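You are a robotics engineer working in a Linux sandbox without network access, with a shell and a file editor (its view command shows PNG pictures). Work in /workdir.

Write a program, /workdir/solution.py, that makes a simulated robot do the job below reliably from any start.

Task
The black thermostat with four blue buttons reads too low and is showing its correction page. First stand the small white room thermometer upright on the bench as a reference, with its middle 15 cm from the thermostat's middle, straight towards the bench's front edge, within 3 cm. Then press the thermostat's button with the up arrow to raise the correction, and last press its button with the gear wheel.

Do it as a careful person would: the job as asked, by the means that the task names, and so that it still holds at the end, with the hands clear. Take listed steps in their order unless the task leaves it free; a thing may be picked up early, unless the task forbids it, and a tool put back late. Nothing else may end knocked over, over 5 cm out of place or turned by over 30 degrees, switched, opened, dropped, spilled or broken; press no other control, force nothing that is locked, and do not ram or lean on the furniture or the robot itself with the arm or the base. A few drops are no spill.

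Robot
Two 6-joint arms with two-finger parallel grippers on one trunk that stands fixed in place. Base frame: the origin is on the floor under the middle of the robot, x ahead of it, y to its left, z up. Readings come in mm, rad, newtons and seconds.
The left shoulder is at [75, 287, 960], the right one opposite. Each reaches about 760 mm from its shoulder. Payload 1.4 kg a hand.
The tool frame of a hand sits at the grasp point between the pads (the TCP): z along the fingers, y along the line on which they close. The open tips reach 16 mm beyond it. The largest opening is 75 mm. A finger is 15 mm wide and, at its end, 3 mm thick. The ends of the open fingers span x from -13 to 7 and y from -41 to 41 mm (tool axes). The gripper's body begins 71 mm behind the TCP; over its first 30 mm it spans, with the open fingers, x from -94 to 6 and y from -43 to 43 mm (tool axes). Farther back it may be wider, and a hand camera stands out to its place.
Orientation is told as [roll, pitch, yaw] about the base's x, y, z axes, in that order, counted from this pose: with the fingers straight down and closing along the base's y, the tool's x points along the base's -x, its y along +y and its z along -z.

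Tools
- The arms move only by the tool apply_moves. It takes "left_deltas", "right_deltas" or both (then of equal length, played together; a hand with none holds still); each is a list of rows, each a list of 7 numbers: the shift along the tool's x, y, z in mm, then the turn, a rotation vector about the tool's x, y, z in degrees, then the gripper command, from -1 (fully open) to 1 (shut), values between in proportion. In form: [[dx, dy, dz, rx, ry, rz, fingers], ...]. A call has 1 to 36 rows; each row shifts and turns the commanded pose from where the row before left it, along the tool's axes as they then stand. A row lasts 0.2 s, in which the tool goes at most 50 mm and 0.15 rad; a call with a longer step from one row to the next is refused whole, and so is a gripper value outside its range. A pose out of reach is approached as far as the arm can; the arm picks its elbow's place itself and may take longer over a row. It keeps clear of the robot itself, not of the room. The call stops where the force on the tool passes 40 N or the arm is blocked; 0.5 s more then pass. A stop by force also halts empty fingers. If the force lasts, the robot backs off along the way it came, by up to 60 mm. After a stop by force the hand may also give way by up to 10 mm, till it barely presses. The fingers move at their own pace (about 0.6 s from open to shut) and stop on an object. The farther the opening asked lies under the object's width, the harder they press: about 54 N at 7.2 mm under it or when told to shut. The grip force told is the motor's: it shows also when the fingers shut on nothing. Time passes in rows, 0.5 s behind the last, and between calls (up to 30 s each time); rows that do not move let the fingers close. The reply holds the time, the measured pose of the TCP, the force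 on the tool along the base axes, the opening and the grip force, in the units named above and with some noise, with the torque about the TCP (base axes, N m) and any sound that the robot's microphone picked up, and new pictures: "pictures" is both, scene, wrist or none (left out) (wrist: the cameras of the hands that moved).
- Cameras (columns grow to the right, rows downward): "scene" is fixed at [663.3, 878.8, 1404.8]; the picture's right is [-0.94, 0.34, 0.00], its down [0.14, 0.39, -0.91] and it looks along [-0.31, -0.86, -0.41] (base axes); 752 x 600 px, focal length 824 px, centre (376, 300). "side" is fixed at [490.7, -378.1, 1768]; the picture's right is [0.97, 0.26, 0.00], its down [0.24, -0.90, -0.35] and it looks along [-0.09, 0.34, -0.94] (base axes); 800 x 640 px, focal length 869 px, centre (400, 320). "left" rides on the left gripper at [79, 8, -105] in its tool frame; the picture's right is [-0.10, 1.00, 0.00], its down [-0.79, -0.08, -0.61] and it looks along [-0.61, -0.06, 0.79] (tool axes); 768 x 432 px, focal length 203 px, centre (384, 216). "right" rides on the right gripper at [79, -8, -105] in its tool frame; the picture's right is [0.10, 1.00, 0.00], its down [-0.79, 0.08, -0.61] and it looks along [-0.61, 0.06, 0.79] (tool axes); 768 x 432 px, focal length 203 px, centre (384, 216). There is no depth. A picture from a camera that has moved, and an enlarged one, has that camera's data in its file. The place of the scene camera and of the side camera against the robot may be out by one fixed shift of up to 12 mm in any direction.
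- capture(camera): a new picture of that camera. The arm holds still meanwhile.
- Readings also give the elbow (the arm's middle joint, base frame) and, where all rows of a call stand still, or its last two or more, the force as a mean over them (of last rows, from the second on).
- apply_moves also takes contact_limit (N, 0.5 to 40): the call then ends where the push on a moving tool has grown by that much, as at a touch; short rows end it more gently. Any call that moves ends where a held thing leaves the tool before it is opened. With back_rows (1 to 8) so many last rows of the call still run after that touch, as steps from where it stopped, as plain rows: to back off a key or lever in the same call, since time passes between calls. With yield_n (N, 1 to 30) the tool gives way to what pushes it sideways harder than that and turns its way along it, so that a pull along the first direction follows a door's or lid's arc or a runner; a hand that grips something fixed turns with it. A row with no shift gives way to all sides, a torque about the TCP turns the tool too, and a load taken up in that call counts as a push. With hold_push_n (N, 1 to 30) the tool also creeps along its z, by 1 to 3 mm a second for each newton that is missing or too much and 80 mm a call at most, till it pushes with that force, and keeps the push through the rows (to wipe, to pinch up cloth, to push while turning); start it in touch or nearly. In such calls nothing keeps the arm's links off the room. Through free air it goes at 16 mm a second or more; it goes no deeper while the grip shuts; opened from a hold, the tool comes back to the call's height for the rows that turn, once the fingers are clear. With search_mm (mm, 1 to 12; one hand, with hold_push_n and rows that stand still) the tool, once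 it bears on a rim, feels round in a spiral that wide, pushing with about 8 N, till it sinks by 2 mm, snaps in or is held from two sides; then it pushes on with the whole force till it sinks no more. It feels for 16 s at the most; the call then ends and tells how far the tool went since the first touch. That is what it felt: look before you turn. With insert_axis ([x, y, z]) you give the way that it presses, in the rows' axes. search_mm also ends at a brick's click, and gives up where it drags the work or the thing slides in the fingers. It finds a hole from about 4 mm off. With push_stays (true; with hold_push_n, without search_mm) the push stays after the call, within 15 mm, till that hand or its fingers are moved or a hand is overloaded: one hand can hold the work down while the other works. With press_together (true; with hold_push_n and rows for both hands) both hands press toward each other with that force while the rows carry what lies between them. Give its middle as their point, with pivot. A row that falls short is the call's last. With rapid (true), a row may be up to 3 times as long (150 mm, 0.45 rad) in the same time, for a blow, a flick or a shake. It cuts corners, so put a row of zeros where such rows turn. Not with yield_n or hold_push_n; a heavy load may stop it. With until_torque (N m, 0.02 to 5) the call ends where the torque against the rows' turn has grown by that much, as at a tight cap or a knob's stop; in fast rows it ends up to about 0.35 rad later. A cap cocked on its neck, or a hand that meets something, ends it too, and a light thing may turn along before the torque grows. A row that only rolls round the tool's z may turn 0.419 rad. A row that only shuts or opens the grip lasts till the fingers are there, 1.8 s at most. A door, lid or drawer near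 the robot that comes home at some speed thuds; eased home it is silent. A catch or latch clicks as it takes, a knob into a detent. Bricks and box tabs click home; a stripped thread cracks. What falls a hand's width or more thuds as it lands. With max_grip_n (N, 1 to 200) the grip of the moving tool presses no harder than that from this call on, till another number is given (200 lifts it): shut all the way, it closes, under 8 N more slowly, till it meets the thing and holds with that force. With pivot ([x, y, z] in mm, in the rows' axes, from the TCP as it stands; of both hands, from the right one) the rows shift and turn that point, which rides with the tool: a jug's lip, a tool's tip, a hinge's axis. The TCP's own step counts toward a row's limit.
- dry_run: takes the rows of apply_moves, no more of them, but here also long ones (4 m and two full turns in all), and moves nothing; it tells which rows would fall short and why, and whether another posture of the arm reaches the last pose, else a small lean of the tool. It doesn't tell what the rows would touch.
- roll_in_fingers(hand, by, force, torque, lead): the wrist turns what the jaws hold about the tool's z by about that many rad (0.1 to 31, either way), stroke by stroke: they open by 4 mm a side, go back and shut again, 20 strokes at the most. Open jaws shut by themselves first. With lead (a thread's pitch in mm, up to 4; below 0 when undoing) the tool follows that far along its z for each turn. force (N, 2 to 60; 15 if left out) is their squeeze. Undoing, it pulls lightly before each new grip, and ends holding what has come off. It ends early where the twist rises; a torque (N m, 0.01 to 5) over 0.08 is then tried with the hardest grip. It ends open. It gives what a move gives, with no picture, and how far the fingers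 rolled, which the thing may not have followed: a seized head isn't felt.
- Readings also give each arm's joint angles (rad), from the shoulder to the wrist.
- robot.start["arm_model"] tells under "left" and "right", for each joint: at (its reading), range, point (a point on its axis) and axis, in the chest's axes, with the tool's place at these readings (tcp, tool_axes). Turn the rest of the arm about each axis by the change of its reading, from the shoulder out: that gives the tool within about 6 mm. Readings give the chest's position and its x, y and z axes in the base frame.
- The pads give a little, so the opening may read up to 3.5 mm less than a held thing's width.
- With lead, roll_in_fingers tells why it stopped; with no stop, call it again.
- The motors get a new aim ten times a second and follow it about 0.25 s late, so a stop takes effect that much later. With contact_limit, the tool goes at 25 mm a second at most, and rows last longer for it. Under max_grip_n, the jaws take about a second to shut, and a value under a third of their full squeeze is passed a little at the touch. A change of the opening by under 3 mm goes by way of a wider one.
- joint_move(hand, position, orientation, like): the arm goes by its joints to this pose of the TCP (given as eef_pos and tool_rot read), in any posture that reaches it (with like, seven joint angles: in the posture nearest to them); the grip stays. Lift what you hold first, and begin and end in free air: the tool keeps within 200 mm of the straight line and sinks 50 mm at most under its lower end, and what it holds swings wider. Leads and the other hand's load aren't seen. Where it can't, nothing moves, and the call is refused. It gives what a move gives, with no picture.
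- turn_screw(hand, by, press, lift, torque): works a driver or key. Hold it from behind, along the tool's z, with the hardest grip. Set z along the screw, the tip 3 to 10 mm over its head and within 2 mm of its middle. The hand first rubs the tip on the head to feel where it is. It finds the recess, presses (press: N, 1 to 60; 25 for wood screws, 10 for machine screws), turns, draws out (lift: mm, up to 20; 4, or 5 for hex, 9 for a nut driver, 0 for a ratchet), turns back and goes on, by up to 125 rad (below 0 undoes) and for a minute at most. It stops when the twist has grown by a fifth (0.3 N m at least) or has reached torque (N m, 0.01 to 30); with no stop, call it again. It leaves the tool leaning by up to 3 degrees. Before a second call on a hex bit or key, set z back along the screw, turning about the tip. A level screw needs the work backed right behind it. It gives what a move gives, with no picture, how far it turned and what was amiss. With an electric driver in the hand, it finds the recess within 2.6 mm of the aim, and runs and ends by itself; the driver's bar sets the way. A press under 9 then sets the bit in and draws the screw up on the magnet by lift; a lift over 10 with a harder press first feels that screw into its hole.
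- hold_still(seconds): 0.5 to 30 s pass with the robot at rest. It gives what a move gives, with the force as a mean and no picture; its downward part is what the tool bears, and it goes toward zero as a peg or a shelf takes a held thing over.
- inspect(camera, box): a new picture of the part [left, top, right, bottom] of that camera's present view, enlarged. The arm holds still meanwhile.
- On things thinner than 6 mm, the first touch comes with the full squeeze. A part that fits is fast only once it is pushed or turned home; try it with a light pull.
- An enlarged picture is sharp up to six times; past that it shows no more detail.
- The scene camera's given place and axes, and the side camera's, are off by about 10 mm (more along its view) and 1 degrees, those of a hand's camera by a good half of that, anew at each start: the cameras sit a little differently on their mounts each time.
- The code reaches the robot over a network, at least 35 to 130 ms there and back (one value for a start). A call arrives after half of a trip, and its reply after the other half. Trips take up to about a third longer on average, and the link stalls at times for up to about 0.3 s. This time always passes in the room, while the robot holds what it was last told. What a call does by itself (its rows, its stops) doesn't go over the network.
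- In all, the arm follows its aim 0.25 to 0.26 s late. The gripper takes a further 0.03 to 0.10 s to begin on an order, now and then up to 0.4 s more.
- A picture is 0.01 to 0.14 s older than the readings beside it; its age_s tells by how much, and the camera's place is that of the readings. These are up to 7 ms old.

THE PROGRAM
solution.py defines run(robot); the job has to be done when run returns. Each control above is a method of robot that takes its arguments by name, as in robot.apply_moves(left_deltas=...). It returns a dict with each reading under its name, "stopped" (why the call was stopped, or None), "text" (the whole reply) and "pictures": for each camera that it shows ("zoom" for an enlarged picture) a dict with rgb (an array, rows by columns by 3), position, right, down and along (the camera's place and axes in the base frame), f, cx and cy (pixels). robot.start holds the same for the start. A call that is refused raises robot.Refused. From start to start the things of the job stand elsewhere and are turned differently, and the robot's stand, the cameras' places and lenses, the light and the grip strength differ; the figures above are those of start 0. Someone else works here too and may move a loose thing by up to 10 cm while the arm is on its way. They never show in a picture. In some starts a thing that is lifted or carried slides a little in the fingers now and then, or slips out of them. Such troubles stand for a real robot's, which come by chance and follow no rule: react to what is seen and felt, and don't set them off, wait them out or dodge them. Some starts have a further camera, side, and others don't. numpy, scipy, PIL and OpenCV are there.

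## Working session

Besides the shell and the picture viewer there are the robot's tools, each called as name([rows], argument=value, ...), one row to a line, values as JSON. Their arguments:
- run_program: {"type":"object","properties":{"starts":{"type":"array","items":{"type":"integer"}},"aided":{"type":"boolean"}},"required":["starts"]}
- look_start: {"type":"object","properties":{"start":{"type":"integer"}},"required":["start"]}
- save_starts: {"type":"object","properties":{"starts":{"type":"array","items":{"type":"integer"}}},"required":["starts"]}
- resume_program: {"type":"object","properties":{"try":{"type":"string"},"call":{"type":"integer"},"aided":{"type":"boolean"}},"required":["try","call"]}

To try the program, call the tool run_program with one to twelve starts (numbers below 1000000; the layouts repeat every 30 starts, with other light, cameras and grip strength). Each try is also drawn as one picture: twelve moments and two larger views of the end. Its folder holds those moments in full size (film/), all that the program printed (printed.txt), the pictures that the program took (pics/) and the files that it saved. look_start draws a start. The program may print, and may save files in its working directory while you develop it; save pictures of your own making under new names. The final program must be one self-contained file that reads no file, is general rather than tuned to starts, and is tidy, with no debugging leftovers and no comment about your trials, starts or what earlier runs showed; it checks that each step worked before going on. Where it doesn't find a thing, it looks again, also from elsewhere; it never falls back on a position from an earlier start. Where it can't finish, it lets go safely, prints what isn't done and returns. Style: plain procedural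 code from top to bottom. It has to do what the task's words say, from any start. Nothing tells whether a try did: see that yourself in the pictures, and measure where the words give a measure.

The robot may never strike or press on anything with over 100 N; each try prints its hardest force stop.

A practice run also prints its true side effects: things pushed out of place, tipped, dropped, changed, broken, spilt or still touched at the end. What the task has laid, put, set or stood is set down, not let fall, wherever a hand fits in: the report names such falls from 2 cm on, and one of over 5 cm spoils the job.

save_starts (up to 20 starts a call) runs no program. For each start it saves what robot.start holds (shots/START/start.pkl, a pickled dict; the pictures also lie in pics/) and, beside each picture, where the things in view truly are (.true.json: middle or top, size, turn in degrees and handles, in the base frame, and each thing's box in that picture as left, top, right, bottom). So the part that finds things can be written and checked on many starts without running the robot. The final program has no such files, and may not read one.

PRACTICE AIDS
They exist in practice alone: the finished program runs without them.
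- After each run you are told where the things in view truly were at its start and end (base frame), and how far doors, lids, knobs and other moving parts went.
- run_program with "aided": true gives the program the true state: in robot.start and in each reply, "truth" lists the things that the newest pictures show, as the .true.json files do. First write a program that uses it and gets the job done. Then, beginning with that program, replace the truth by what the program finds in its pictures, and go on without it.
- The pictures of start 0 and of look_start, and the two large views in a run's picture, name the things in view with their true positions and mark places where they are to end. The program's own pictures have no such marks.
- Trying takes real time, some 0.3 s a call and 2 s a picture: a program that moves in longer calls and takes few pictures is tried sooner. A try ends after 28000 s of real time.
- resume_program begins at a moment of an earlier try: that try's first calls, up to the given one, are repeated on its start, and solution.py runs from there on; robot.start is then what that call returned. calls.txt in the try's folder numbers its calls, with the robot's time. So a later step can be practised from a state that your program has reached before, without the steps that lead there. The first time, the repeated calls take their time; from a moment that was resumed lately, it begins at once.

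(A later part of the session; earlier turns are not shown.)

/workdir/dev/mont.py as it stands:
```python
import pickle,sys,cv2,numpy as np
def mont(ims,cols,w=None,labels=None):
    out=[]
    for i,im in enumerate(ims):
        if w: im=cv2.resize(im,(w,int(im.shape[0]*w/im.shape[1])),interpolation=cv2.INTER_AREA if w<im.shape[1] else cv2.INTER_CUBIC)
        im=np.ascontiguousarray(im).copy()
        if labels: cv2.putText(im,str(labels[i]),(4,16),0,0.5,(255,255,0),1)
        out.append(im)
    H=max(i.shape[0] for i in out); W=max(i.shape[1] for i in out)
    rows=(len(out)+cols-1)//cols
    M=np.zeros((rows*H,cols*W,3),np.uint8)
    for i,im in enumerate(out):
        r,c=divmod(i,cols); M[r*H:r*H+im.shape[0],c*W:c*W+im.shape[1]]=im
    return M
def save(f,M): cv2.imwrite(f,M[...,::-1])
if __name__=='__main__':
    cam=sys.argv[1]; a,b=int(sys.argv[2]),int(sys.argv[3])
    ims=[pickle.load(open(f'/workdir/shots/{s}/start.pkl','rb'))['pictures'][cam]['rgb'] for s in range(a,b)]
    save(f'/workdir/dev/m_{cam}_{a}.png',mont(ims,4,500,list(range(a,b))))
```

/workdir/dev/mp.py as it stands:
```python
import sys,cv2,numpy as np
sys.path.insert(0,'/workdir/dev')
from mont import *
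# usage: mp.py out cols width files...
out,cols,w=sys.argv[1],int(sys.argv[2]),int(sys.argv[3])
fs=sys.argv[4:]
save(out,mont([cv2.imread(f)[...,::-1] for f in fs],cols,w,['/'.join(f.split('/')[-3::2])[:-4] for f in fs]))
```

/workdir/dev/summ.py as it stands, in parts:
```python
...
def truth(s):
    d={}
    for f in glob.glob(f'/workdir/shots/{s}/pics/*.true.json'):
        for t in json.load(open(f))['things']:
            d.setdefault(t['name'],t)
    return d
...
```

View /workdir/dev/v.png

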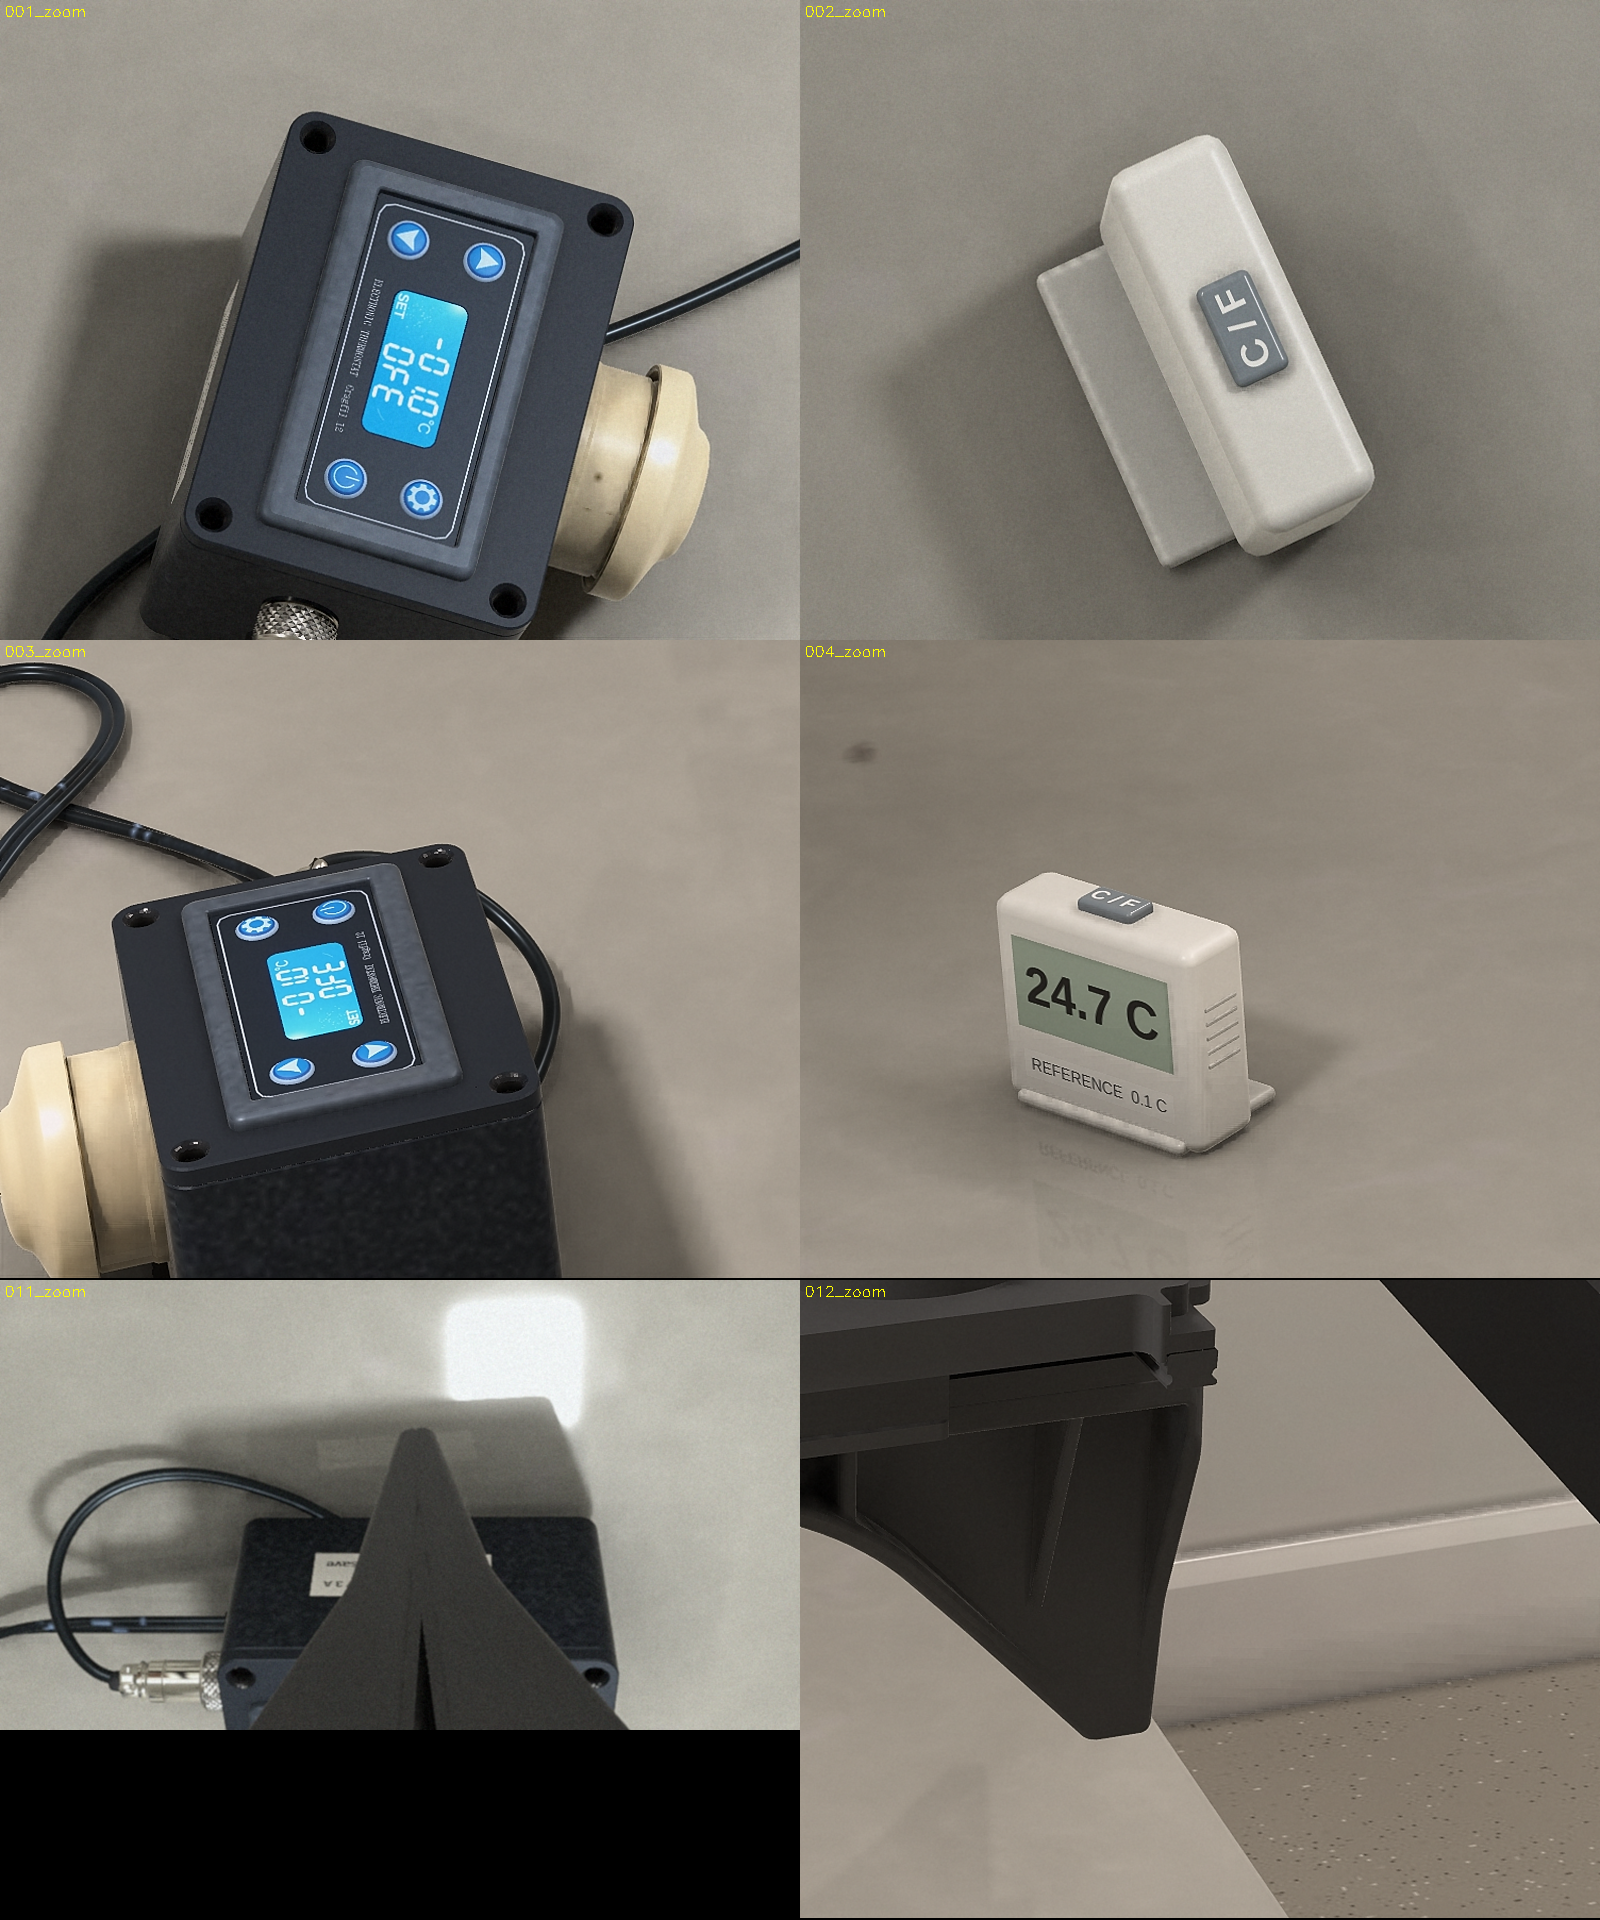

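```bash
cd /workdir; cat > dev/kin.py <<'E'
import numpy as np, pickle
from scipy.spatial.transform import Rotation as Rot
R0=np.diag([-1.,1,-1])
def rot(ax,a):
    x,y,z=ax; K=np.array([[0,-z,y],[z,0,-x],[-y,x,0]])
    return np.eye(3)+np.sin(a)*K+(1-np.cos(a))*K@K
class Arm:
    def __init__(s,S,h):
        m=S['arm_model'][h]; s.idx=[0,1,3,4,5,6]
        s.at=np.array(m['at'])[s.idx]; s.rng=np.array(m['range'])[s.idx]
        c=np.array(S['chest position'])
        s.pt=np.array(m['point'])[s.idx]+c; s.ax=np.array(m['axis'])[s.idx]; s.ax/=np.linalg.norm(s.ax,axis=1)[:,None]
        s.tcp=np.array(m['tcp'])+c; s.R=Rot.from_matrix(np.array(m['tool_axes']).T).as_matrix()
    def fk(s,q):
        R=np.eye(3); t=np.zeros(3); P=[];A=[]
        for i in range(6):
            P.append(R@s.pt[i]+t); A.append(R@s.ax[i])
            Ri=rot(s.ax[i],q[i]-s.at[i]); t=t+R@(s.pt[i]-Ri@s.pt[i]); R=R@Ri
        return R@s.tcp+t,R@s.R,np.array(P),np.array(A)
    def ik(s,p,R,q=None):
        q=s.at.copy() if q is None else q.copy()
        for it in range(60):
            pp,RR,P,A=s.fk(q)
            e=np.r_[(p-pp)/200,Rot.from_matrix(R@RR.T).as_rotvec()]
            if np.linalg.norm(e)<1e-3: return q,min((q-s.rng[:,0]).min(),(s.rng[:,1]-q).min())
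            J=np.c_[np.cross(A,pp-P)/200,A].T
            d=J.T@np.linalg.solve(J@J.T+1e-3*np.eye(6),e)
            q+=d*min(1,0.4/np.abs(d).max())
        return q,-9
if __name__=='__main__':
    S=pickle.load(open('/workdir/shots/0/start.pkl','rb')); a=Arm(S,'left')
    print(a.fk(np.array([0.463, 0.696, 0.899, 1.538, 1.578, 0.461]))[0])
    for z in (840,870,900,950,1000):
        print('z',z)
        for pitch in (0,10,20,30,40,50):
            R=Rot.from_euler('y',-pitch,degrees=True).as_matrix()@R0
            print(pitch,' '.join('%5.2f'%a.ik(np.array([60.+d,300,z]),R)[1] for d in range(300,780,40)))
    print(list(range(300,780,40)))
E
python3 dev/kin.py
```

```text
[408.07322477 105.61794874 975.78075985]
z 840
0  0.71  0.64  0.55  0.42  0.23 -9.00 -9.00 -9.00 -9.00 -9.00 -9.00 -9.00
10  0.93  0.88  0.81  0.72  0.59  0.40 -9.00 -9.00 -9.00 -9.00 -9.00 -9.00
20  0.76  0.93  1.07  1.00  0.91  0.79  0.61 -9.00 -9.00 -9.00 -9.00 -9.00
30  0.58  0.74  0.91  1.09  1.21  1.12  1.00  0.83 -9.00 -9.00 -9.00 -9.00
40  0.40  0.55  0.71  0.88  1.07  1.28  1.35  1.20  0.87 -9.00 -9.00 -9.00
50  0.23  0.37  0.53  0.70  0.88  1.07  1.27  1.29  1.14  0.86 -9.00 -9.00
z 870
0  0.60  0.54  0.45  0.32  0.10 -9.00 -9.00 -9.00 -9.00 -9.00 -9.00 -9.00
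10  0.81  0.76  0.70  0.61  0.49  0.28 -9.00 -9.00 -9.00 -9.00 -9.00 -9.00
20  0.83  1.00  0.95  0.89  0.81  0.69  0.49 -9.00 -9.00 -9.00 -9.00 -9.00
30  0.65  0.80  0.97  1.15  1.11  1.02  0.90  0.72 -9.00 -9.00 -9.00 -9.00
40  0.47  0.61  0.77  0.94  1.12  1.32  1.25  1.13  0.79 -9.00 -9.00 -9.00
50  0.29  0.43  0.58  0.74  0.92  1.10  1.31  1.34  1.19  0.79 -9.00 -9.00
z 900
0  0.49  0.43  0.34  0.21 -9.00 -9.00 -9.00 -9.00 -9.00 -9.00 -9.00 -9.00
10  0.69  0.65  0.59  0.51  0.38  0.07 -9.00 -9.00 -9.00 -9.00 -9.00 -9.00
20  0.89  0.88  0.84  0.78  0.70  0.58  0.32 -9.00 -9.00 -9.00 -9.00 -9.00
30  0.73  0.88  1.04  1.06  1.00  0.92  0.80  0.58 -9.00 -9.00 -9.00 -9.00
40  0.55  0.69  0.84  1.00  1.18  1.24  1.15  1.03  0.66 -9.00 -9.00 -9.00
50  0.38  0.50  0.64  0.80  0.97  1.15  1.36  1.39  1.13  0.69 -9.00 -9.00
z 950
0  0.30  0.24  0.15 -0.02 -9.00 -9.00 -9.00 -9.00 -9.00 -9.00 -9.00 -9.00
10  0.49  0.46  0.40  0.31  0.15 -9.00 -9.00 -9.00 -9.00 -9.00 -9.00 -9.00
20  0.68  0.68  0.65  0.60  0.51  0.36 -9.00 -9.00 -9.00 -9.00 -9.00 -9.00
30  0.88  0.90  0.90  0.87  0.81  0.73  0.59 -9.00 -9.00 -9.00 -9.00 -9.00
40  0.72  0.84  0.98  1.14  1.11  1.05  0.97  0.84 -9.00 -9.00 -9.00 -9.00
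50  0.54  0.65  0.78  0.92  1.09  1.27  1.31  1.22  0.97  0.28 -9.00 -9.00
z 1000
0  0.10  0.03 -0.09 -9.00 -9.00 -9.00 -9.00 -9.00 -9.00 -9.00 -9.00 -9.00
10  0.29  0.26  0.20  0.08 -9.00 -9.00 -9.00 -9.00 -9.00 -9.00 -9.00 -9.00
20  0.49  0.48  0.45  0.39  0.28 -9.00 -9.00 -9.00 -9.00 -9.00 -9.00 -9.00
30  0.68  0.70  0.70  0.67  0.61  0.51  0.26 -9.00 -9.00 -9.00 -9.00 -9.00
40  0.88  0.93  0.95  0.94  0.91  0.86  0.77  0.58 -9.00 -9.00 -9.00 -9.00
50  0.73  0.82  0.94  1.08  1.21  1.18  1.12  1.03  0.72 -9.00 -9.00 -9.00
[300, 340, 380, 420, 460, 500, 540, 580, 620, 660, 700, 740]
```

```bash
cd /workdir; cat > dev/lib0.py <<'E'
import numpy as np, pickle, sys
sys.path.insert(0,'/workdir/dev')
from kin import *
def pose(r,h): return np.array(r[h+'_eef_pos']), Rot.from_euler('xyz',r[h+'_tool_rot']).as_matrix()@R0
def proj(c,p):
    d=np.array(p)-c['position']; z=d@c['along']
    return np.stack([c['cx']+c['f']*(d@c['right'])/z,c['cy']+c['f']*(d@c['down'])/z],-1)
def rows(p,R,p2,R2,g,step=30):
    rv=Rot.from_matrix(R.T@R2).as_rotvec()
    n=int(max(1,np.ceil(np.linalg.norm(p2-p)/step),np.ceil(np.linalg.norm(rv)/0.12)))
    out=[]
    for i in range(n):
        Ri=R@Rot.from_rotvec(rv*i/n).as_matrix()
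        out.append([*(Ri.T@(p2-p)/n),*np.degrees(rv/n),g])
    return [[float(x) for x in r] for r in out]
def zoom(robot,cam,c,p,half):
    u=proj(c,p); H,W=c['rgb'].shape[:2]; hw=half*W/H
    u=np.clip(u,[hw,half],[W-hw,H-half])
    b=[int(u[0]-hw),int(u[1]-half),int(u[0]+hw),int(u[1]+half)]
    return robot.inspect(camera=cam,box=b)['pictures']['zoom']
def orient(az,pitch,roll,side=0):
    return Rot.from_euler('ZYX',[az,-pitch,side],degrees=True).as_matrix()@R0@Rot.from_euler('z',roll,degrees=True).as_matrix()
def go(robot,r,h,p,R,g,n=2,**k):
    for i in range(n):
        r=robot.apply_moves(**{h+'_deltas':rows(*pose(r,h),np.array(p,float),R,g)},**k)
    return r
E
cat > solution.py <<'E'
import sys; sys.path.insert(0,'/workdir/dev')
from lib0 import *
def run(robot):
    S=robot.start
    T={t['name']:t for t in S['truth']}
    st=np.array(T['thermostat']['centre']); me=np.array(T['room thermometer']['centre'])
    up=np.array(T['up arrow button']['handles'][0])
    for cam in ('side','scene'):
        zoom(robot,cam,S['pictures'][cam],st+[0,0,25],50)
        zoom(robot,cam,S['pictures'][cam],me,50)
    r=S
    az=np.degrees(np.arctan2(up[1]-300,up[0]-60))
    r=go(robot,r,'left',st+[-150,0,60],orient(0,20,0),-1,pictures='wrist')
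    zoom(robot,'left',r['pictures']['left'],st,50)
    for roll,pitch,side in ((0,35,0),(60,35,0),(90,35,-15),(-90,35,15)):
        R=orient(az,pitch,roll,side)
        r=go(robot,r,'left',up+[0,0,70],R,1,n=1)
        r=go(robot,r,'left',up+[0,0,25]-R@[5,0,16],R,1)
        print(roll,r['text'].split('right_')[0])
        r=robot.apply_moves(left_deltas=[[0,0,0,0,0,0,1]],pictures='both')
        zoom(robot,'left',r['pictures']['left'],st+[0,0,30],54)
        zoom(robot,'scene',r['pictures']['scene'],up+[0,0,30],50)
        r=go(robot,r,'left',up+[0,0,70],R,1,n=1)
E
python3 - <<'E'
import pickle
for s in (11,12,17,22,1):
    S=pickle.load(open(f'/workdir/shots/{s}/start.pkl','rb')); print(S['right_eef_pos'],S['right_tool_rot'],S['right_joint angles'],S['chest position'])
E
```

```text
[397.2, -302.6, 884.4] [-0.005, -0.002, 0.0] [-0.003, 0.468, 0.0, 1.628, 1.045, 1.576, -0.005] [0.0, 0.1, 960.0]
[397.8, -300.1, 884.5] [-0.009, -0.004, 0.009] [0.005, 0.468, 0.0, 1.628, 1.042, 1.58, -0.005] [0.1, -0.0, 960.1]
[397.9, -300.7, 885.0] [0.006, -0.005, 0.002] [-0.003, 0.466, 0.0, 1.628, 1.042, 1.566, -0.005] [0.1, 0.1, 960.0]
[393.4, -302.7, 884.5] [-0.005, 0.014, 0.0] [-0.005, 0.468, 0.0, 1.63, 1.058, 1.576, -0.005] [-0.1, -0.1, 960.1]
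[259.4, -85.2, 1017.7] [0.0, -0.003, 0.001] [0.724, 0.211, 0.0, 1.442, 1.487, 1.574, 0.723] [-0.0, 0.1, 960.0]
```

run_program(starts=[28], aided=true)

```text
start 28: the program ran to its end; ended at 24 s after 35 calls; force stops 0; side effects: none; picture: runs/004_start28/film.png
truly, at the start (base frame, mm): room thermometer middle [469.0, -128.0, 829.0], turned 1.0 degrees; work bench top [650.0, 150.0, 800.0], turned -90.0 degrees; up arrow button middle [594.0, 113.0, 855.0], slid to -0.0 (shut 0.0, open 1.0); settings button middle [594.0, 61.0, 855.0], slid to -0.0 (shut 0.0, open 1.0); down arrow button middle [579.0, 113.0, 855.0], slid to -0.0 (shut 0.0, open 1.0); power button middle [579.0, 61.0, 855.0], slid to -0.0 (shut 0.0, open 1.0); thermostat middle [586.0, 88.0, 828.0], turned -90.0 degrees; heater lead middle [503.0, -53.0, 816.0]; heater lock ring middle [580.0, 36.0, 832.0], turned to 0.0 degrees (shut 0.0, open 360.0); heater plug middle [580.0, 25.0, 832.0], turned 93.0 degrees; unit button middle [469.0, -134.0, 858.0], slid to -0.0 (shut 0.0, open 2.0); sensor housing middle [628.0, 89.0, 829.0], slid to 0.0 (shut 0.0, open 0.0); sensor cap middle [641.0, 89.0, 829.0], turned -90.0 degrees; pencil middle [630.0, -462.0, 804.0], turned -4.0 degrees; fan lock ring middle [565.0, -125.0, 808.0], turned to 360.0 degrees (shut 0.0, open 360.0); fan plug middle [566.0, -135.0, 807.0], turned 6.0 degrees
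truly, at the end (base frame, mm): room thermometer middle [469.0, -128.0, 829.0], turned 1.0 degrees; work bench top [650.0, 150.0, 800.0], turned -90.0 degrees; up arrow button middle [594.0, 113.0, 855.0], slid to -0.0 (shut 0.0, open 1.0); settings button middle [594.0, 61.0, 855.0], slid to -0.0 (shut 0.0, open 1.0); down arrow button middle [579.0, 113.0, 855.0], slid to -0.0 (shut 0.0, open 1.0); power button middle [579.0, 61.0, 855.0], slid to -0.0 (shut 0.0, open 1.0); thermostat middle [586.0, 88.0, 828.0], turned -90.0 degrees; sensor housing middle [628.0, 89.0, 829.0], slid to 0.0 (shut 0.0, open 0.0); sensor cap middle [641.0, 89.0, 829.0], turned -90.0 degrees; heater lock ring middle [580.0, 36.0, 832.0], turned to 0.0 degrees (shut 0.0, open 360.0); heater plug middle [580.0, 25.0, 832.0], turned 93.0 degrees; supply lead middle [690.0, 73.0, 807.0]; heater lead middle [503.0, -53.0, 816.0]; fan lock ring middle [565.0, -125.0, 808.0], turned to 360.0 degrees (shut 0.0, open 360.0); fan plug middle [566.0, -135.0, 807.0], turned 6.0 degrees; unit button middle [469.0, -134.0, 858.0], slid to -0.0 (shut 0.0, open 2.0)
truly, parts that move: up arrow button slides from 0 (shut) to 1 (open) mm: -0 at the start, -0 to -0 on the way, -0 at the end; settings button slides from 0 (shut) to 1 (open) mm: -0 at the start, -0 to -0 on the way, -0 at the end; down arrow button slides from 0 (shut) to 1 (open) mm: -0 at the start, -0 to -0 on the way, -0 at the end; power button slides from 0 (shut) to 1 (open) mm: -0 at the start, -0 to -0 on the way, -0 at the end; heater lock ring turns from 0 (shut) to 360 (open) degrees: 0 at the start, 0 to 0 on the way, 0 at the end; unit button slides from 0 (shut) to 2 (open) mm: -0 at the start, -0 to -0 on the way, -0 at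 the end; sensor housing slides from 0 (shut) to 0 (open) mm: 0 at the start, 0 to 0 on the way, 0 at the end; fan lock ring turns from 0 (shut) to 360 (open) degrees: 360 at the start, 360 to 360 on the way, 360 at the end
0 t: 6.7
left_eef_pos: [589.4, 115.8, 892.2]
left_tool_rot: [0.0, -0.6, -0.339]
left_contact_force: [4.8, -2.6, 0.7]
left_ft_torque: [0.03, -0.03, 0.09]
left_width: 0.0
left_grasp_force: 45.9
left_joint angles: [0.335, 0.805, 0.0, 1.117, 0.62, 1.569, -0.003]
left_elbow: [259.0, 231.0, 1143.2]

60 t: 12.5
left_eef_pos: [584.4, 112.1, 893.5]
left_tool_rot: [0.548, -0.285, -1.468]
left_contact_force: [-2.4, 2.1, -1.5]
left_ft_torque: [-0.01, 0.04, -0.09]
left_width: 0.0
left_grasp_force: 46.2
left_joint angles: [0.426, 0.717, 0.0, 1.318, 0.497, 1.627, -0.979]
left_elbow: [236.0, 220.3, 1158.9]

90 t: 17.7
left_eef_pos: [584.7, 115.3, 894.7]
left_tool_rot: [0.626, -0.211, -2.063]
left_contact_force: [5.3, -2.5, -0.5]
left_ft_torque: [0.05, 0.08, 0.07]
left_width: 0.0
left_grasp_force: 46.5
left_joint angles: [0.339, 0.628, 0.0, 1.496, 0.408, 1.311, -1.573]
left_elbow: [224.8, 242.0, 1174.0]

-90 t: 22.7
left_eef_pos: [592.7, 112.0, 938.9]
left_tool_rot: [0.567, 0.042, -2.438]
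left_contact_force: [-3.0, 1.0, 0.2]
left_ft_torque: [-0.08, 0.01, 0.01]
left_width: 0.0
left_grasp_force: 46.3
left_joint angles: [0.335, 0.63, 0.0, 1.309, 0.684, 1.326, -2.051]
left_elbow: [226.0, 241.9, 1172.8]
left hand out of reach, approached as far as the arm can: row 1 (row 1: joint 6 at its end (1 is at the shoulder); short by 2.0 mm and 0.122 rad)
```

```bash
cd /workdir/runs/004_start28/pics; ls *zoom.png | tr '\n' ' '; f=($(ls *zoom.png)); python3 /workdir/dev/mp.py /workdir/dev/v.png 2 768 ${f[4]} ${f[5]} ${f[7]} ${f[9]} ${f[6]} ${f[10]}
```

```text
001_zoom.png 002_zoom.png 003_zoom.png 004_zoom.png 007_zoom.png 013_zoom.png 014_zoom.png 021_zoom.png 022_zoom.png 028_zoom.png 029_zoom.png 035_zoom.png 036_zoom.png 
```

View /workdir/dev/v.png

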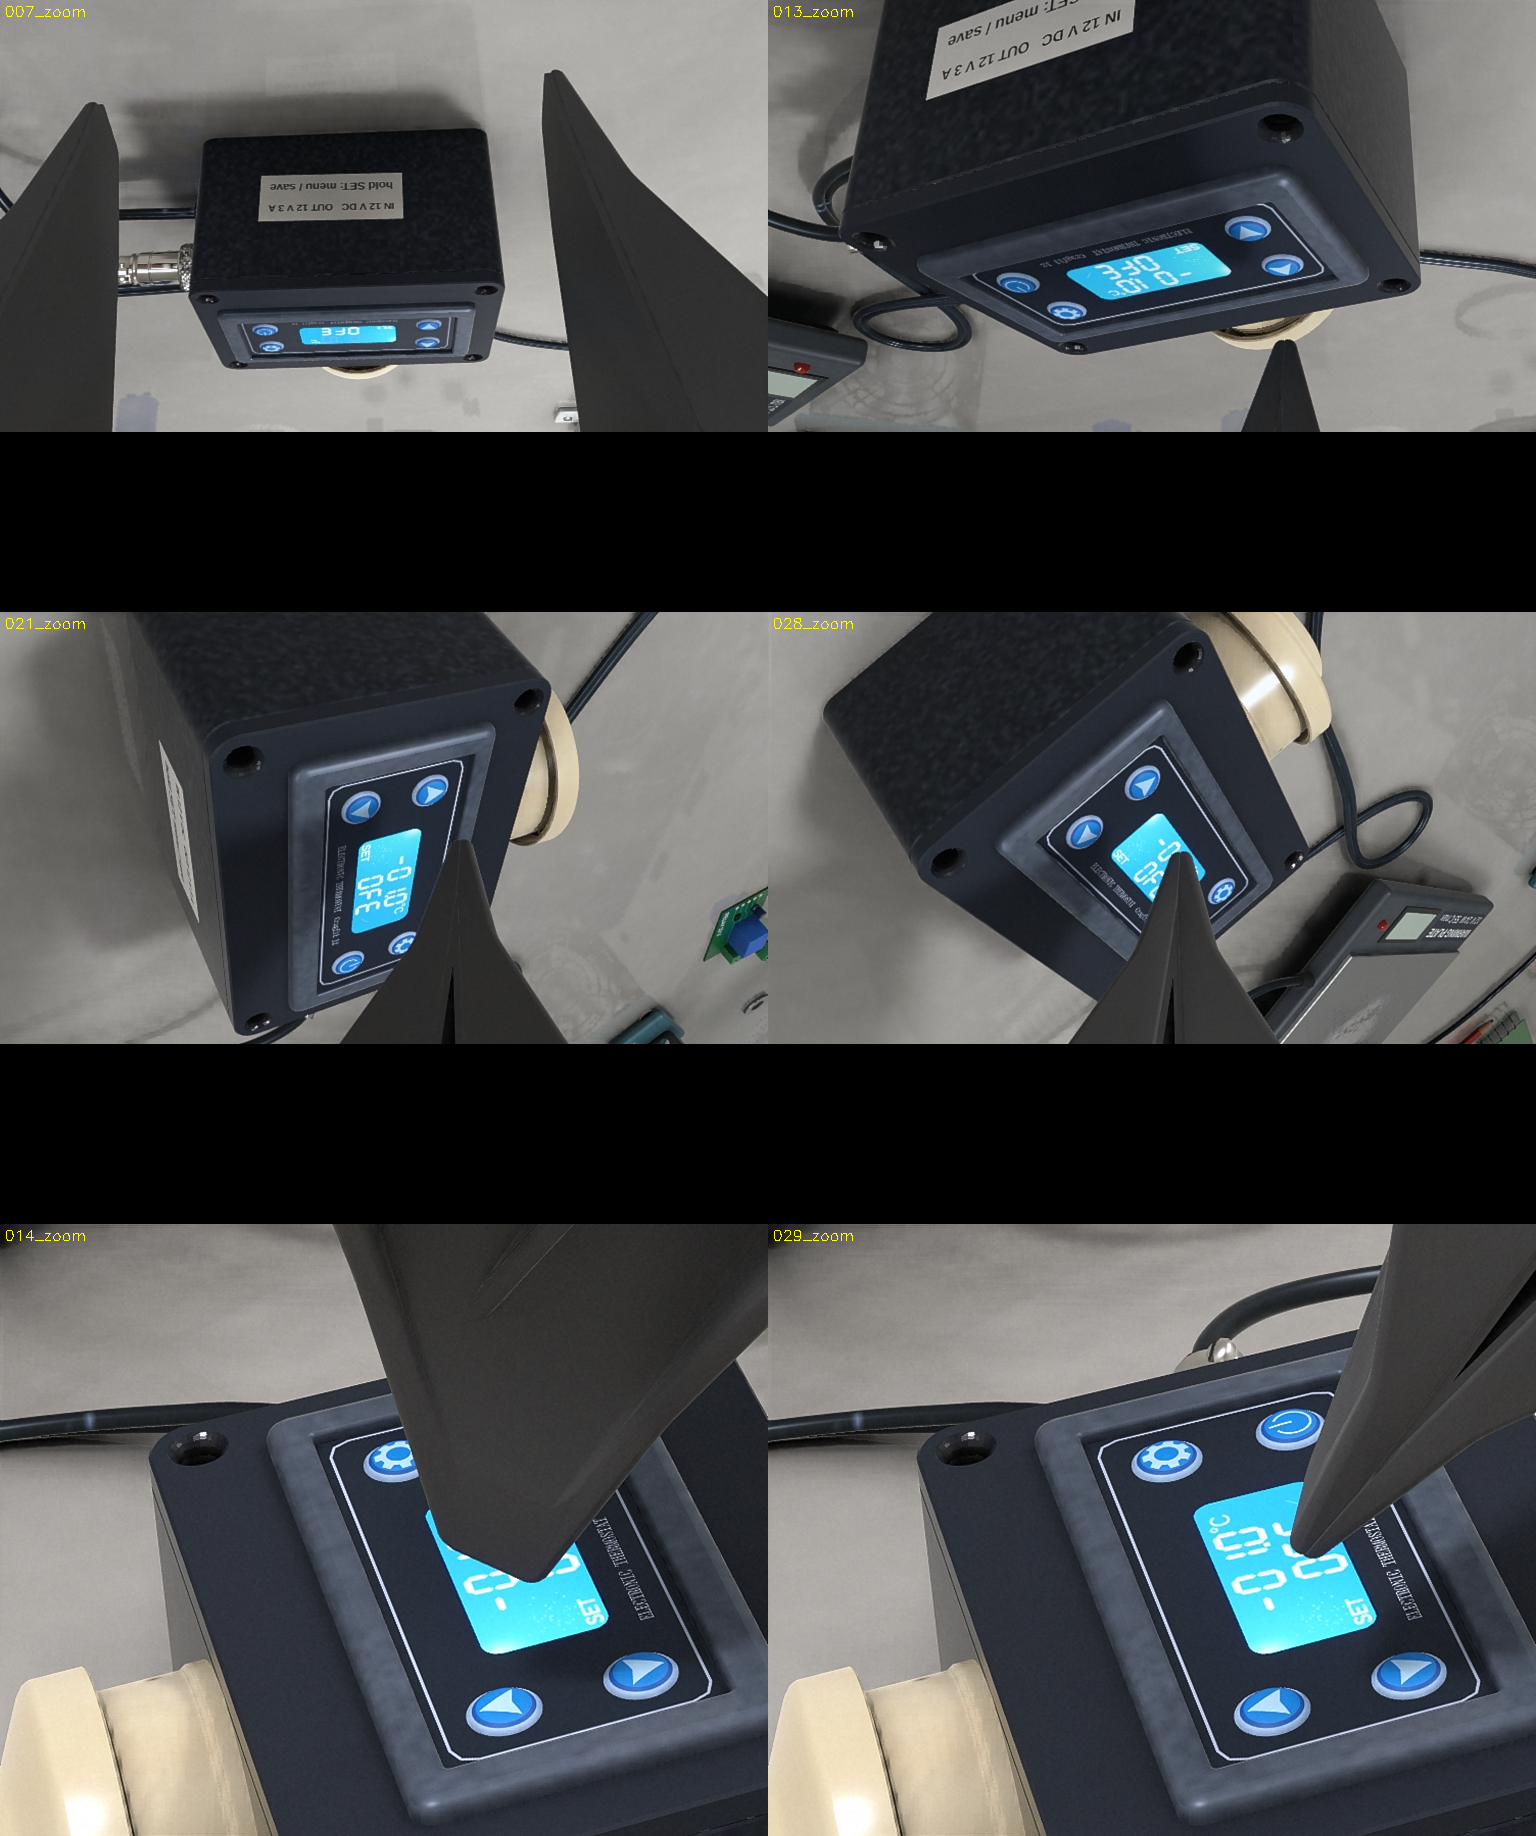

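```bash
cd /workdir; cat > dev/io_.py <<'E'
import json,cv2,numpy as np,glob
def load(f):
    f=f[:-4] if f.endswith('.png') else f
    c={k:(np.array(v) if isinstance(v,list) else v) for k,v in json.load(open(f+'.json')).items()}
    c['rgb']=cv2.imread(f+'.png')[...,::-1].copy(); return c
E
cat > dev/geo.py <<'E'
import sys; sys.path.insert(0,'/workdir/dev')
from lib0 import *; from io_ import *; from summ import truth; from mont import *
L=[];W=[];O=[];U=[]
for s in range(30):
    T={**truth(s),**truth(s+30)} if s<10 else truth(s)
    try:
        b=[np.array(T[n+' button']['handles'][0]) for n in('up arrow','settings','down arrow','power')]
        L+=[np.linalg.norm(b[0]-b[1]),np.linalg.norm(b[2]-b[3])]; W+=[np.linalg.norm(b[0]-b[2]),np.linalg.norm(b[1]-b[3])]
        O.append(np.mean(b,0)-T['thermostat']['centre'])
    except KeyError: pass
    try:
        m=T['room thermometer']; a=np.radians(m['yaw']); d=np.array(T['unit button']['handles'][0])-m['centre']
        U.append([d[0]*np.cos(a)+d[1]*np.sin(a),-d[0]*np.sin(a)+d[1]*np.cos(a),d[2]])
    except KeyError: pass
print(np.mean(L),np.mean(W),np.mean(O,0),np.mean(U,0))
def rect(c,o,ex,ey,w,h,s):
    u,v=np.meshgrid(np.arange(-w*s,w*s+1)/s,np.arange(-h*s,h*s+1)/s)
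    P=o+u[...,None]*ex+v[...,None]*ey; q=proj(c,P).astype(np.float32)
    return cv2.remap(c['rgb'],q[...,0],q[...,1],cv2.INTER_CUBIC)
def grid(im,w,h,s,st=5):
    im=im.copy()
    for a in range(-(w//st)*st,w+1,st):
        cv2.line(im,((a+w)*s,0),((a+w)*s,12),(255,0,0),1); cv2.putText(im,str(a),((a+w)*s-8,24),0,0.35,(255,255,0),1)
    for a in range(-(h//st)*st,h+1,st):
        cv2.line(im,(0,(a+h)*s),(12,(a+h)*s),(255,0,0),1); cv2.putText(im,str(a),(14,(a+h)*s+4),0,0.35,(255,255,0),1)
    return im
if __name__=='__main__':
    c=load('runs/004_start28/pics/001_zoom')
    a=rect(c,np.array([586.5,87,856]),np.array([0,-1,0]),np.array([-1,0,0]),60,45,6)
    c=load('runs/004_start28/pics/002_zoom')
    b=rect(c,np.array([469,-134,858]),np.array([1,0,0]),np.array([0,-1,0]),60,45,6)
    save('dev/v.png',np.hstack([grid(a,60,45,6),grid(b,60,45,6)]))
E
python3 dev/geo.py
```

```text
51.612648227096855 15.06799348314062 [ 1.1625 -1.4375 28.    ] [-0.11142568 -6.07496511 32.        ]
```

View /workdir/dev/v.png

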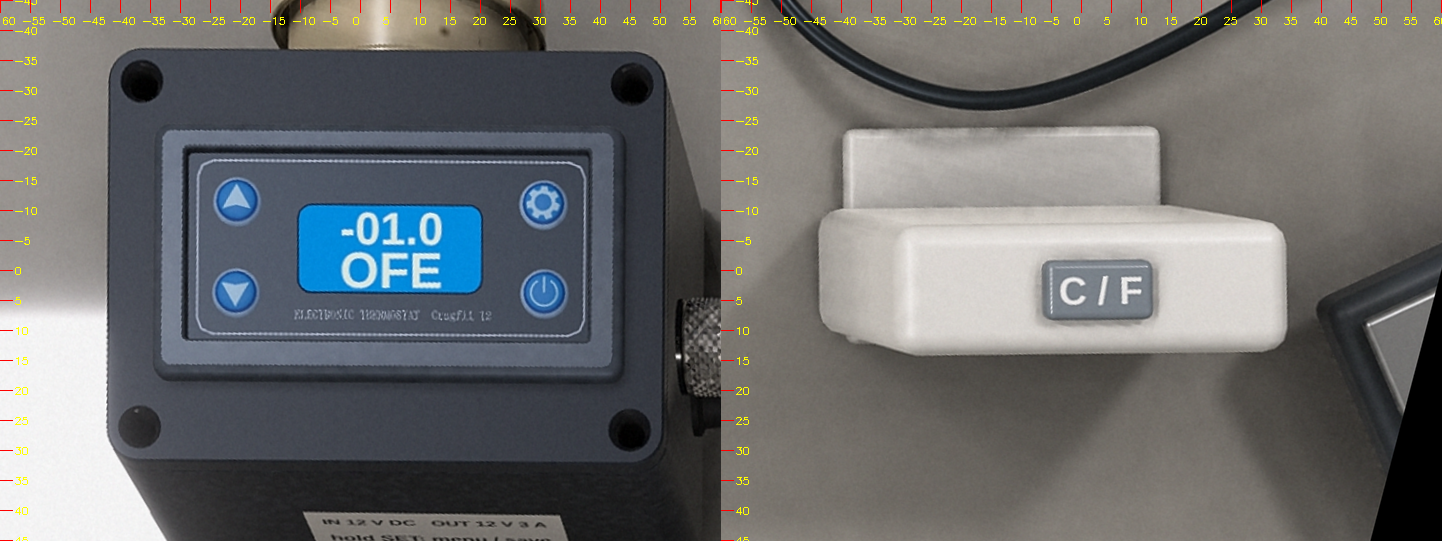

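```bash
cd /workdir; cat > dev/vis.py <<'E'
import numpy as np, cv2
from scipy.spatial.transform import Rotation as Rot
from scipy.ndimage import gaussian_filter1d
X,Y,Z=np.eye(3)
def unit(v): return v/np.linalg.norm(v,axis=-1,keepdims=True)
def turn(v): return Rot.from_rotvec(v).as_matrix()
def cam_axes(pic): return np.array([pic['right'],pic['down'],pic['along']])
def project(pic,P):
    d=(np.asarray(P,float)-pic['position'])@cam_axes(pic).T
    return d[...,:2]/np.maximum(d[...,2:],1e-3)*pic['f']+[pic['cx']-0.5,pic['cy']-0.5]
def ray(pic,uv):
    uv=np.asarray(uv,float)
    q=(uv-[pic['cx']-0.5,pic['cy']-0.5])/pic['f']
    return unit(np.concatenate([q,np.ones_like(q[...,:1])],-1)@np.linalg.inv(cam_axes(pic)).T)
def on_level(pic,uv,z):
    d=ray(pic,uv); return pic['position']+d*((z-pic['position'][2])/d[...,2:])
def sample(img,uv):
    uv=uv.astype(np.float32)
    return cv2.remap(img,uv[...,0],uv[...,1],cv2.INTER_LINEAR,borderMode=cv2.BORDER_REPLICATE)
def inside(pic,uv,m=0):
    H,W=pic['rgb'].shape[:2]
    return (uv[...,0]>=m)&(uv[...,0]<=W-1-m)&(uv[...,1]>=m)&(uv[...,1]<=H-1-m)
def outline(c,a,b,r,step=1.5,e1=X,e2=Y):
    """rounded rectangle: points, tangents, outward normals"""
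    P=[];N=[]
    for k in range(4):
        n=np.array([np.cos(k*np.pi/2),np.sin(k*np.pi/2)]); t=np.array([-n[1],n[0]])
        h,l=(a,b-r) if k%2==0 else (b,a-r)
        m=int(round(2*l/step))
        for s in (np.arange(m)+.5)/max(m,1)*2*l-l: P.append(n*h+t*s); N.append(n)
        m=int(round(r*np.pi/2/step))
        for s in (np.arange(m)+.5)/max(m,1)*np.pi/2:
            d=n*np.cos(s)+t*np.sin(s); P.append(n*(h-r)+t*l+r*d); N.append(d)
    P=np.array(P);N=np.array(N);E=np.array([e1,e2])
    return np.asarray(c)+P@E, np.c_[-N[:,1],N[:,0]]@E, N@E
def panel_model(dz=-1.0,disp=(0.3,0,7.35,15.25),line=(0,0,14.35,32.25),rb=3.9):
    parts=[(outline([disp[0],disp[1],dz],disp[2],disp[3],2.0,1.5),0)]
    parts+=[(outline([sx*7.5,sy*25.75,dz],rb,rb,rb,1.5),1) for sx in(1,-1) for sy in(1,-1)]
    parts+=[(outline([line[0],line[1],dz],line[2],line[3],2.5,2.0),2)]
    return [np.concatenate([p[0][i] for p in parts]) for i in range(3)]+[np.concatenate([[p[1]]*len(p[0][0]) for p in parts])]
def match_panel(pic,img,model,R,t,reach):
    P,T,N,kind=model
    W=P@R.T+t; uv=project(pic,W); tg=unit(project(pic,W+0.2*T@R.T)-uv); n=np.c_[tg[:,1],-tg[:,0]]
    out=((project(pic,W+0.2*N@R.T)-uv)*n).sum(1); n*=np.sign(out)[:,None]
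    px=pic['f']/np.linalg.norm(t-pic['position'])
    s=np.arange(-np.ceil(reach*px)-4,np.ceil(reach*px)+4.1,0.5)
    prof=np.mean([sample(img,uv[:,None]+s[:,None]*n[:,None]+k*tg[:,None]) for k in(-1.5,0,1.5)],0)
    edge=-gaussian_filter1d(prof,2.0,axis=1,order=1)*5
    ridge=-gaussian_filter1d(prof,2.5,axis=1,order=2)*25
    resp=np.where((kind==2)[:,None],ridge,edge)
    w=resp*np.exp(-0.5*(s/(reach*px))**2); w[:,:6]=0; w[:,-6:]=0
    j=np.clip(w.argmax(1),1,len(s)-2); i=np.arange(len(j))
    a,b,c=resp[i,j-1],resp[i,j],resp[i,j+1]
    off=s[j]+0.5*np.clip(0.5*(a-c)/np.minimum(a-2*b+c,-1e-6),-1,1)
    ok=(b>12)&inside(pic,uv,3)
    return uv+off[:,None]*n,n,ok
def solve_pose(pic,P,target,n,R,t,scale,R0,t0,sig):
    for _ in range(4):
        W=P@R.T; uv=project(pic,W+t); e=((target-uv)*n).sum(1)
        J=np.stack([((project(pic,W+t+1e-2*(np.cross(a,W)/30 if k<3 else a))-uv)*n).sum(1)/1e-2 for k,a in enumerate([X,Y,Z]*2)],1)
        w=1/(1+(e/scale)**2)**2/scale**2
        pr=np.r_[Rot.from_matrix(R0@R.T).as_rotvec()*30,t0-t]; pw=1/np.r_[np.array(sig[:3])*30,sig[3:]]**2
        d=np.linalg.solve(J.T@(w[:,None]*J)+np.diag(pw),J.T@(w*e)+pw*pr)
        R=turn(d[:3]/30)@R; t=t+d[3:]
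    return R,t,((target-project(pic,P@R.T+t))*n).sum(1)
def fit_panel(pic,R,t,model):
    img=cv2.GaussianBlur(pic['rgb'][...,2].astype(np.float32),(0,0),0.7)
    R0,t0=R,t; px=pic['f']/np.linalg.norm(t-pic['position'])
    for reach in (3,3,2,1.5,1,0.6,0.4):
        tg,n,ok=match_panel(pic,img,model,R,t,reach)
        R,t,e=solve_pose(pic,model[0][ok],tg[ok],n[ok],R,t,max(0.8,reach*px/2),R0,t0,[.1,.1,.2,20,20,20])
    return R,t,e,ok,tg
def display_blobs(pic):
    im=pic['rgb'].astype(np.float32); r,g,b=im[...,0],im[...,1],im[...,2]
    m=((b-r>70)&(b>170)&(g>0.5*b)).astype(np.uint8)
    n,lab,st,ce=cv2.connectedComponentsWithStats(m)
    return lab,st
def guess_panel(pic,z=855):
    lab,st=display_blobs(pic); k=1+st[1:,4].argmax()
    v,u=np.nonzero(lab==k); W=on_level(pic,np.c_[u,v],z)
    (cx,cy),(a,b),ang=cv2.minAreaRect(W[:,:2].astype(np.float32))
    ang=np.radians(ang+(90 if a>b else 0)); ang=(ang+np.pi/2)%np.pi-np.pi/2
    return turn(Z*ang),np.array([cx,cy,z+1]),(a,b)
def rect(pic,R,t,w,h,s,z=0):
    u,v=np.meshgrid(np.arange(-w*s,w*s+1)/s,np.arange(-h*s,h*s+1)/s)
    return sample(pic['rgb'],project(pic,np.stack([-v,-u,0*u+z],-1)@R.T+t))
E
cat > dev/t1.py <<'E'
import sys; sys.path.insert(0,'/workdir/dev')
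from vis import *; from io_ import *; from mont import *
M=panel_model(); ims=[]
for f in ['003_start0/pics/001','003_start0/pics/003','004_start28/pics/001','004_start28/pics/003','004_start28/pics/007','004_start28/pics/013','004_start28/pics/021','004_start28/pics/028']:
    c=load('runs/'+f+'_zoom'); R,t,sz=guess_panel(c)
    R,t,e,ok,tg=fit_panel(c,R,t,M)
    el=np.degrees(np.arcsin(unit(c['position']-t)@R[:,2]))
    print(f,np.round(sz),t.round(1),Rot.from_matrix(R).as_euler('xyz',degrees=True).round(1),ok.mean().round(2),np.median(abs(e)).round(2),(abs(e)<1).sum(),'el',el.round())
    im=rect(c,R,t,40,22,9,-1)
    for p in M[0]: cv2.circle(im,(int(round((40-p[1])*9)),int(round((22-p[0])*9))),1,(255,0,0),-1)
    ims.append(im)
save('dev/v.png',mont(ims,2))
E
python3 dev/t1.py
```

```text
003_start0/pics/001 [31. 14.] [561.7  90.  862.3] [ 2.4  1.6 -1.9] 1.0 0.42 144 el 65.0
003_start0/pics/003 [28. 14.] [573.8  92.7 850.2] [ 3.1  1.3 -1.5] 1.0 0.19 144 el 32.0
004_start28/pics/001 [30. 14.] [590.8  82.2 855.3] [-0.3 -1.2 -0.5] 1.0 0.39 165 el 66.0
004_start28/pics/003 [31. 15.] [576.   89.9 861.9] [ 0.3 -0.1 -0.7] 1.0 0.4 128 el 35.0
004_start28/pics/007 [33. 17.] [597.5  73.3 863.5] [ 1.3 -1.1 -2.5] 0.95 0.3 184 el 20.0
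004_start28/pics/013 [33. 17.] [596.9  79.1 863.2] [ 1.3 -1.9 -2. ] 1.0 0.35 167 el 26.0
004_start28/pics/021 [31. 15.] [586.9  70.  858. ] [ 0.2 -1.4 -2.6] 0.94 0.33 148 el 35.0
004_start28/pics/028 [31. 15.] [582.   77.5 858.8] [ 0.6 -2.3 -2.1] 0.81 0.27 114 el 35.0
```

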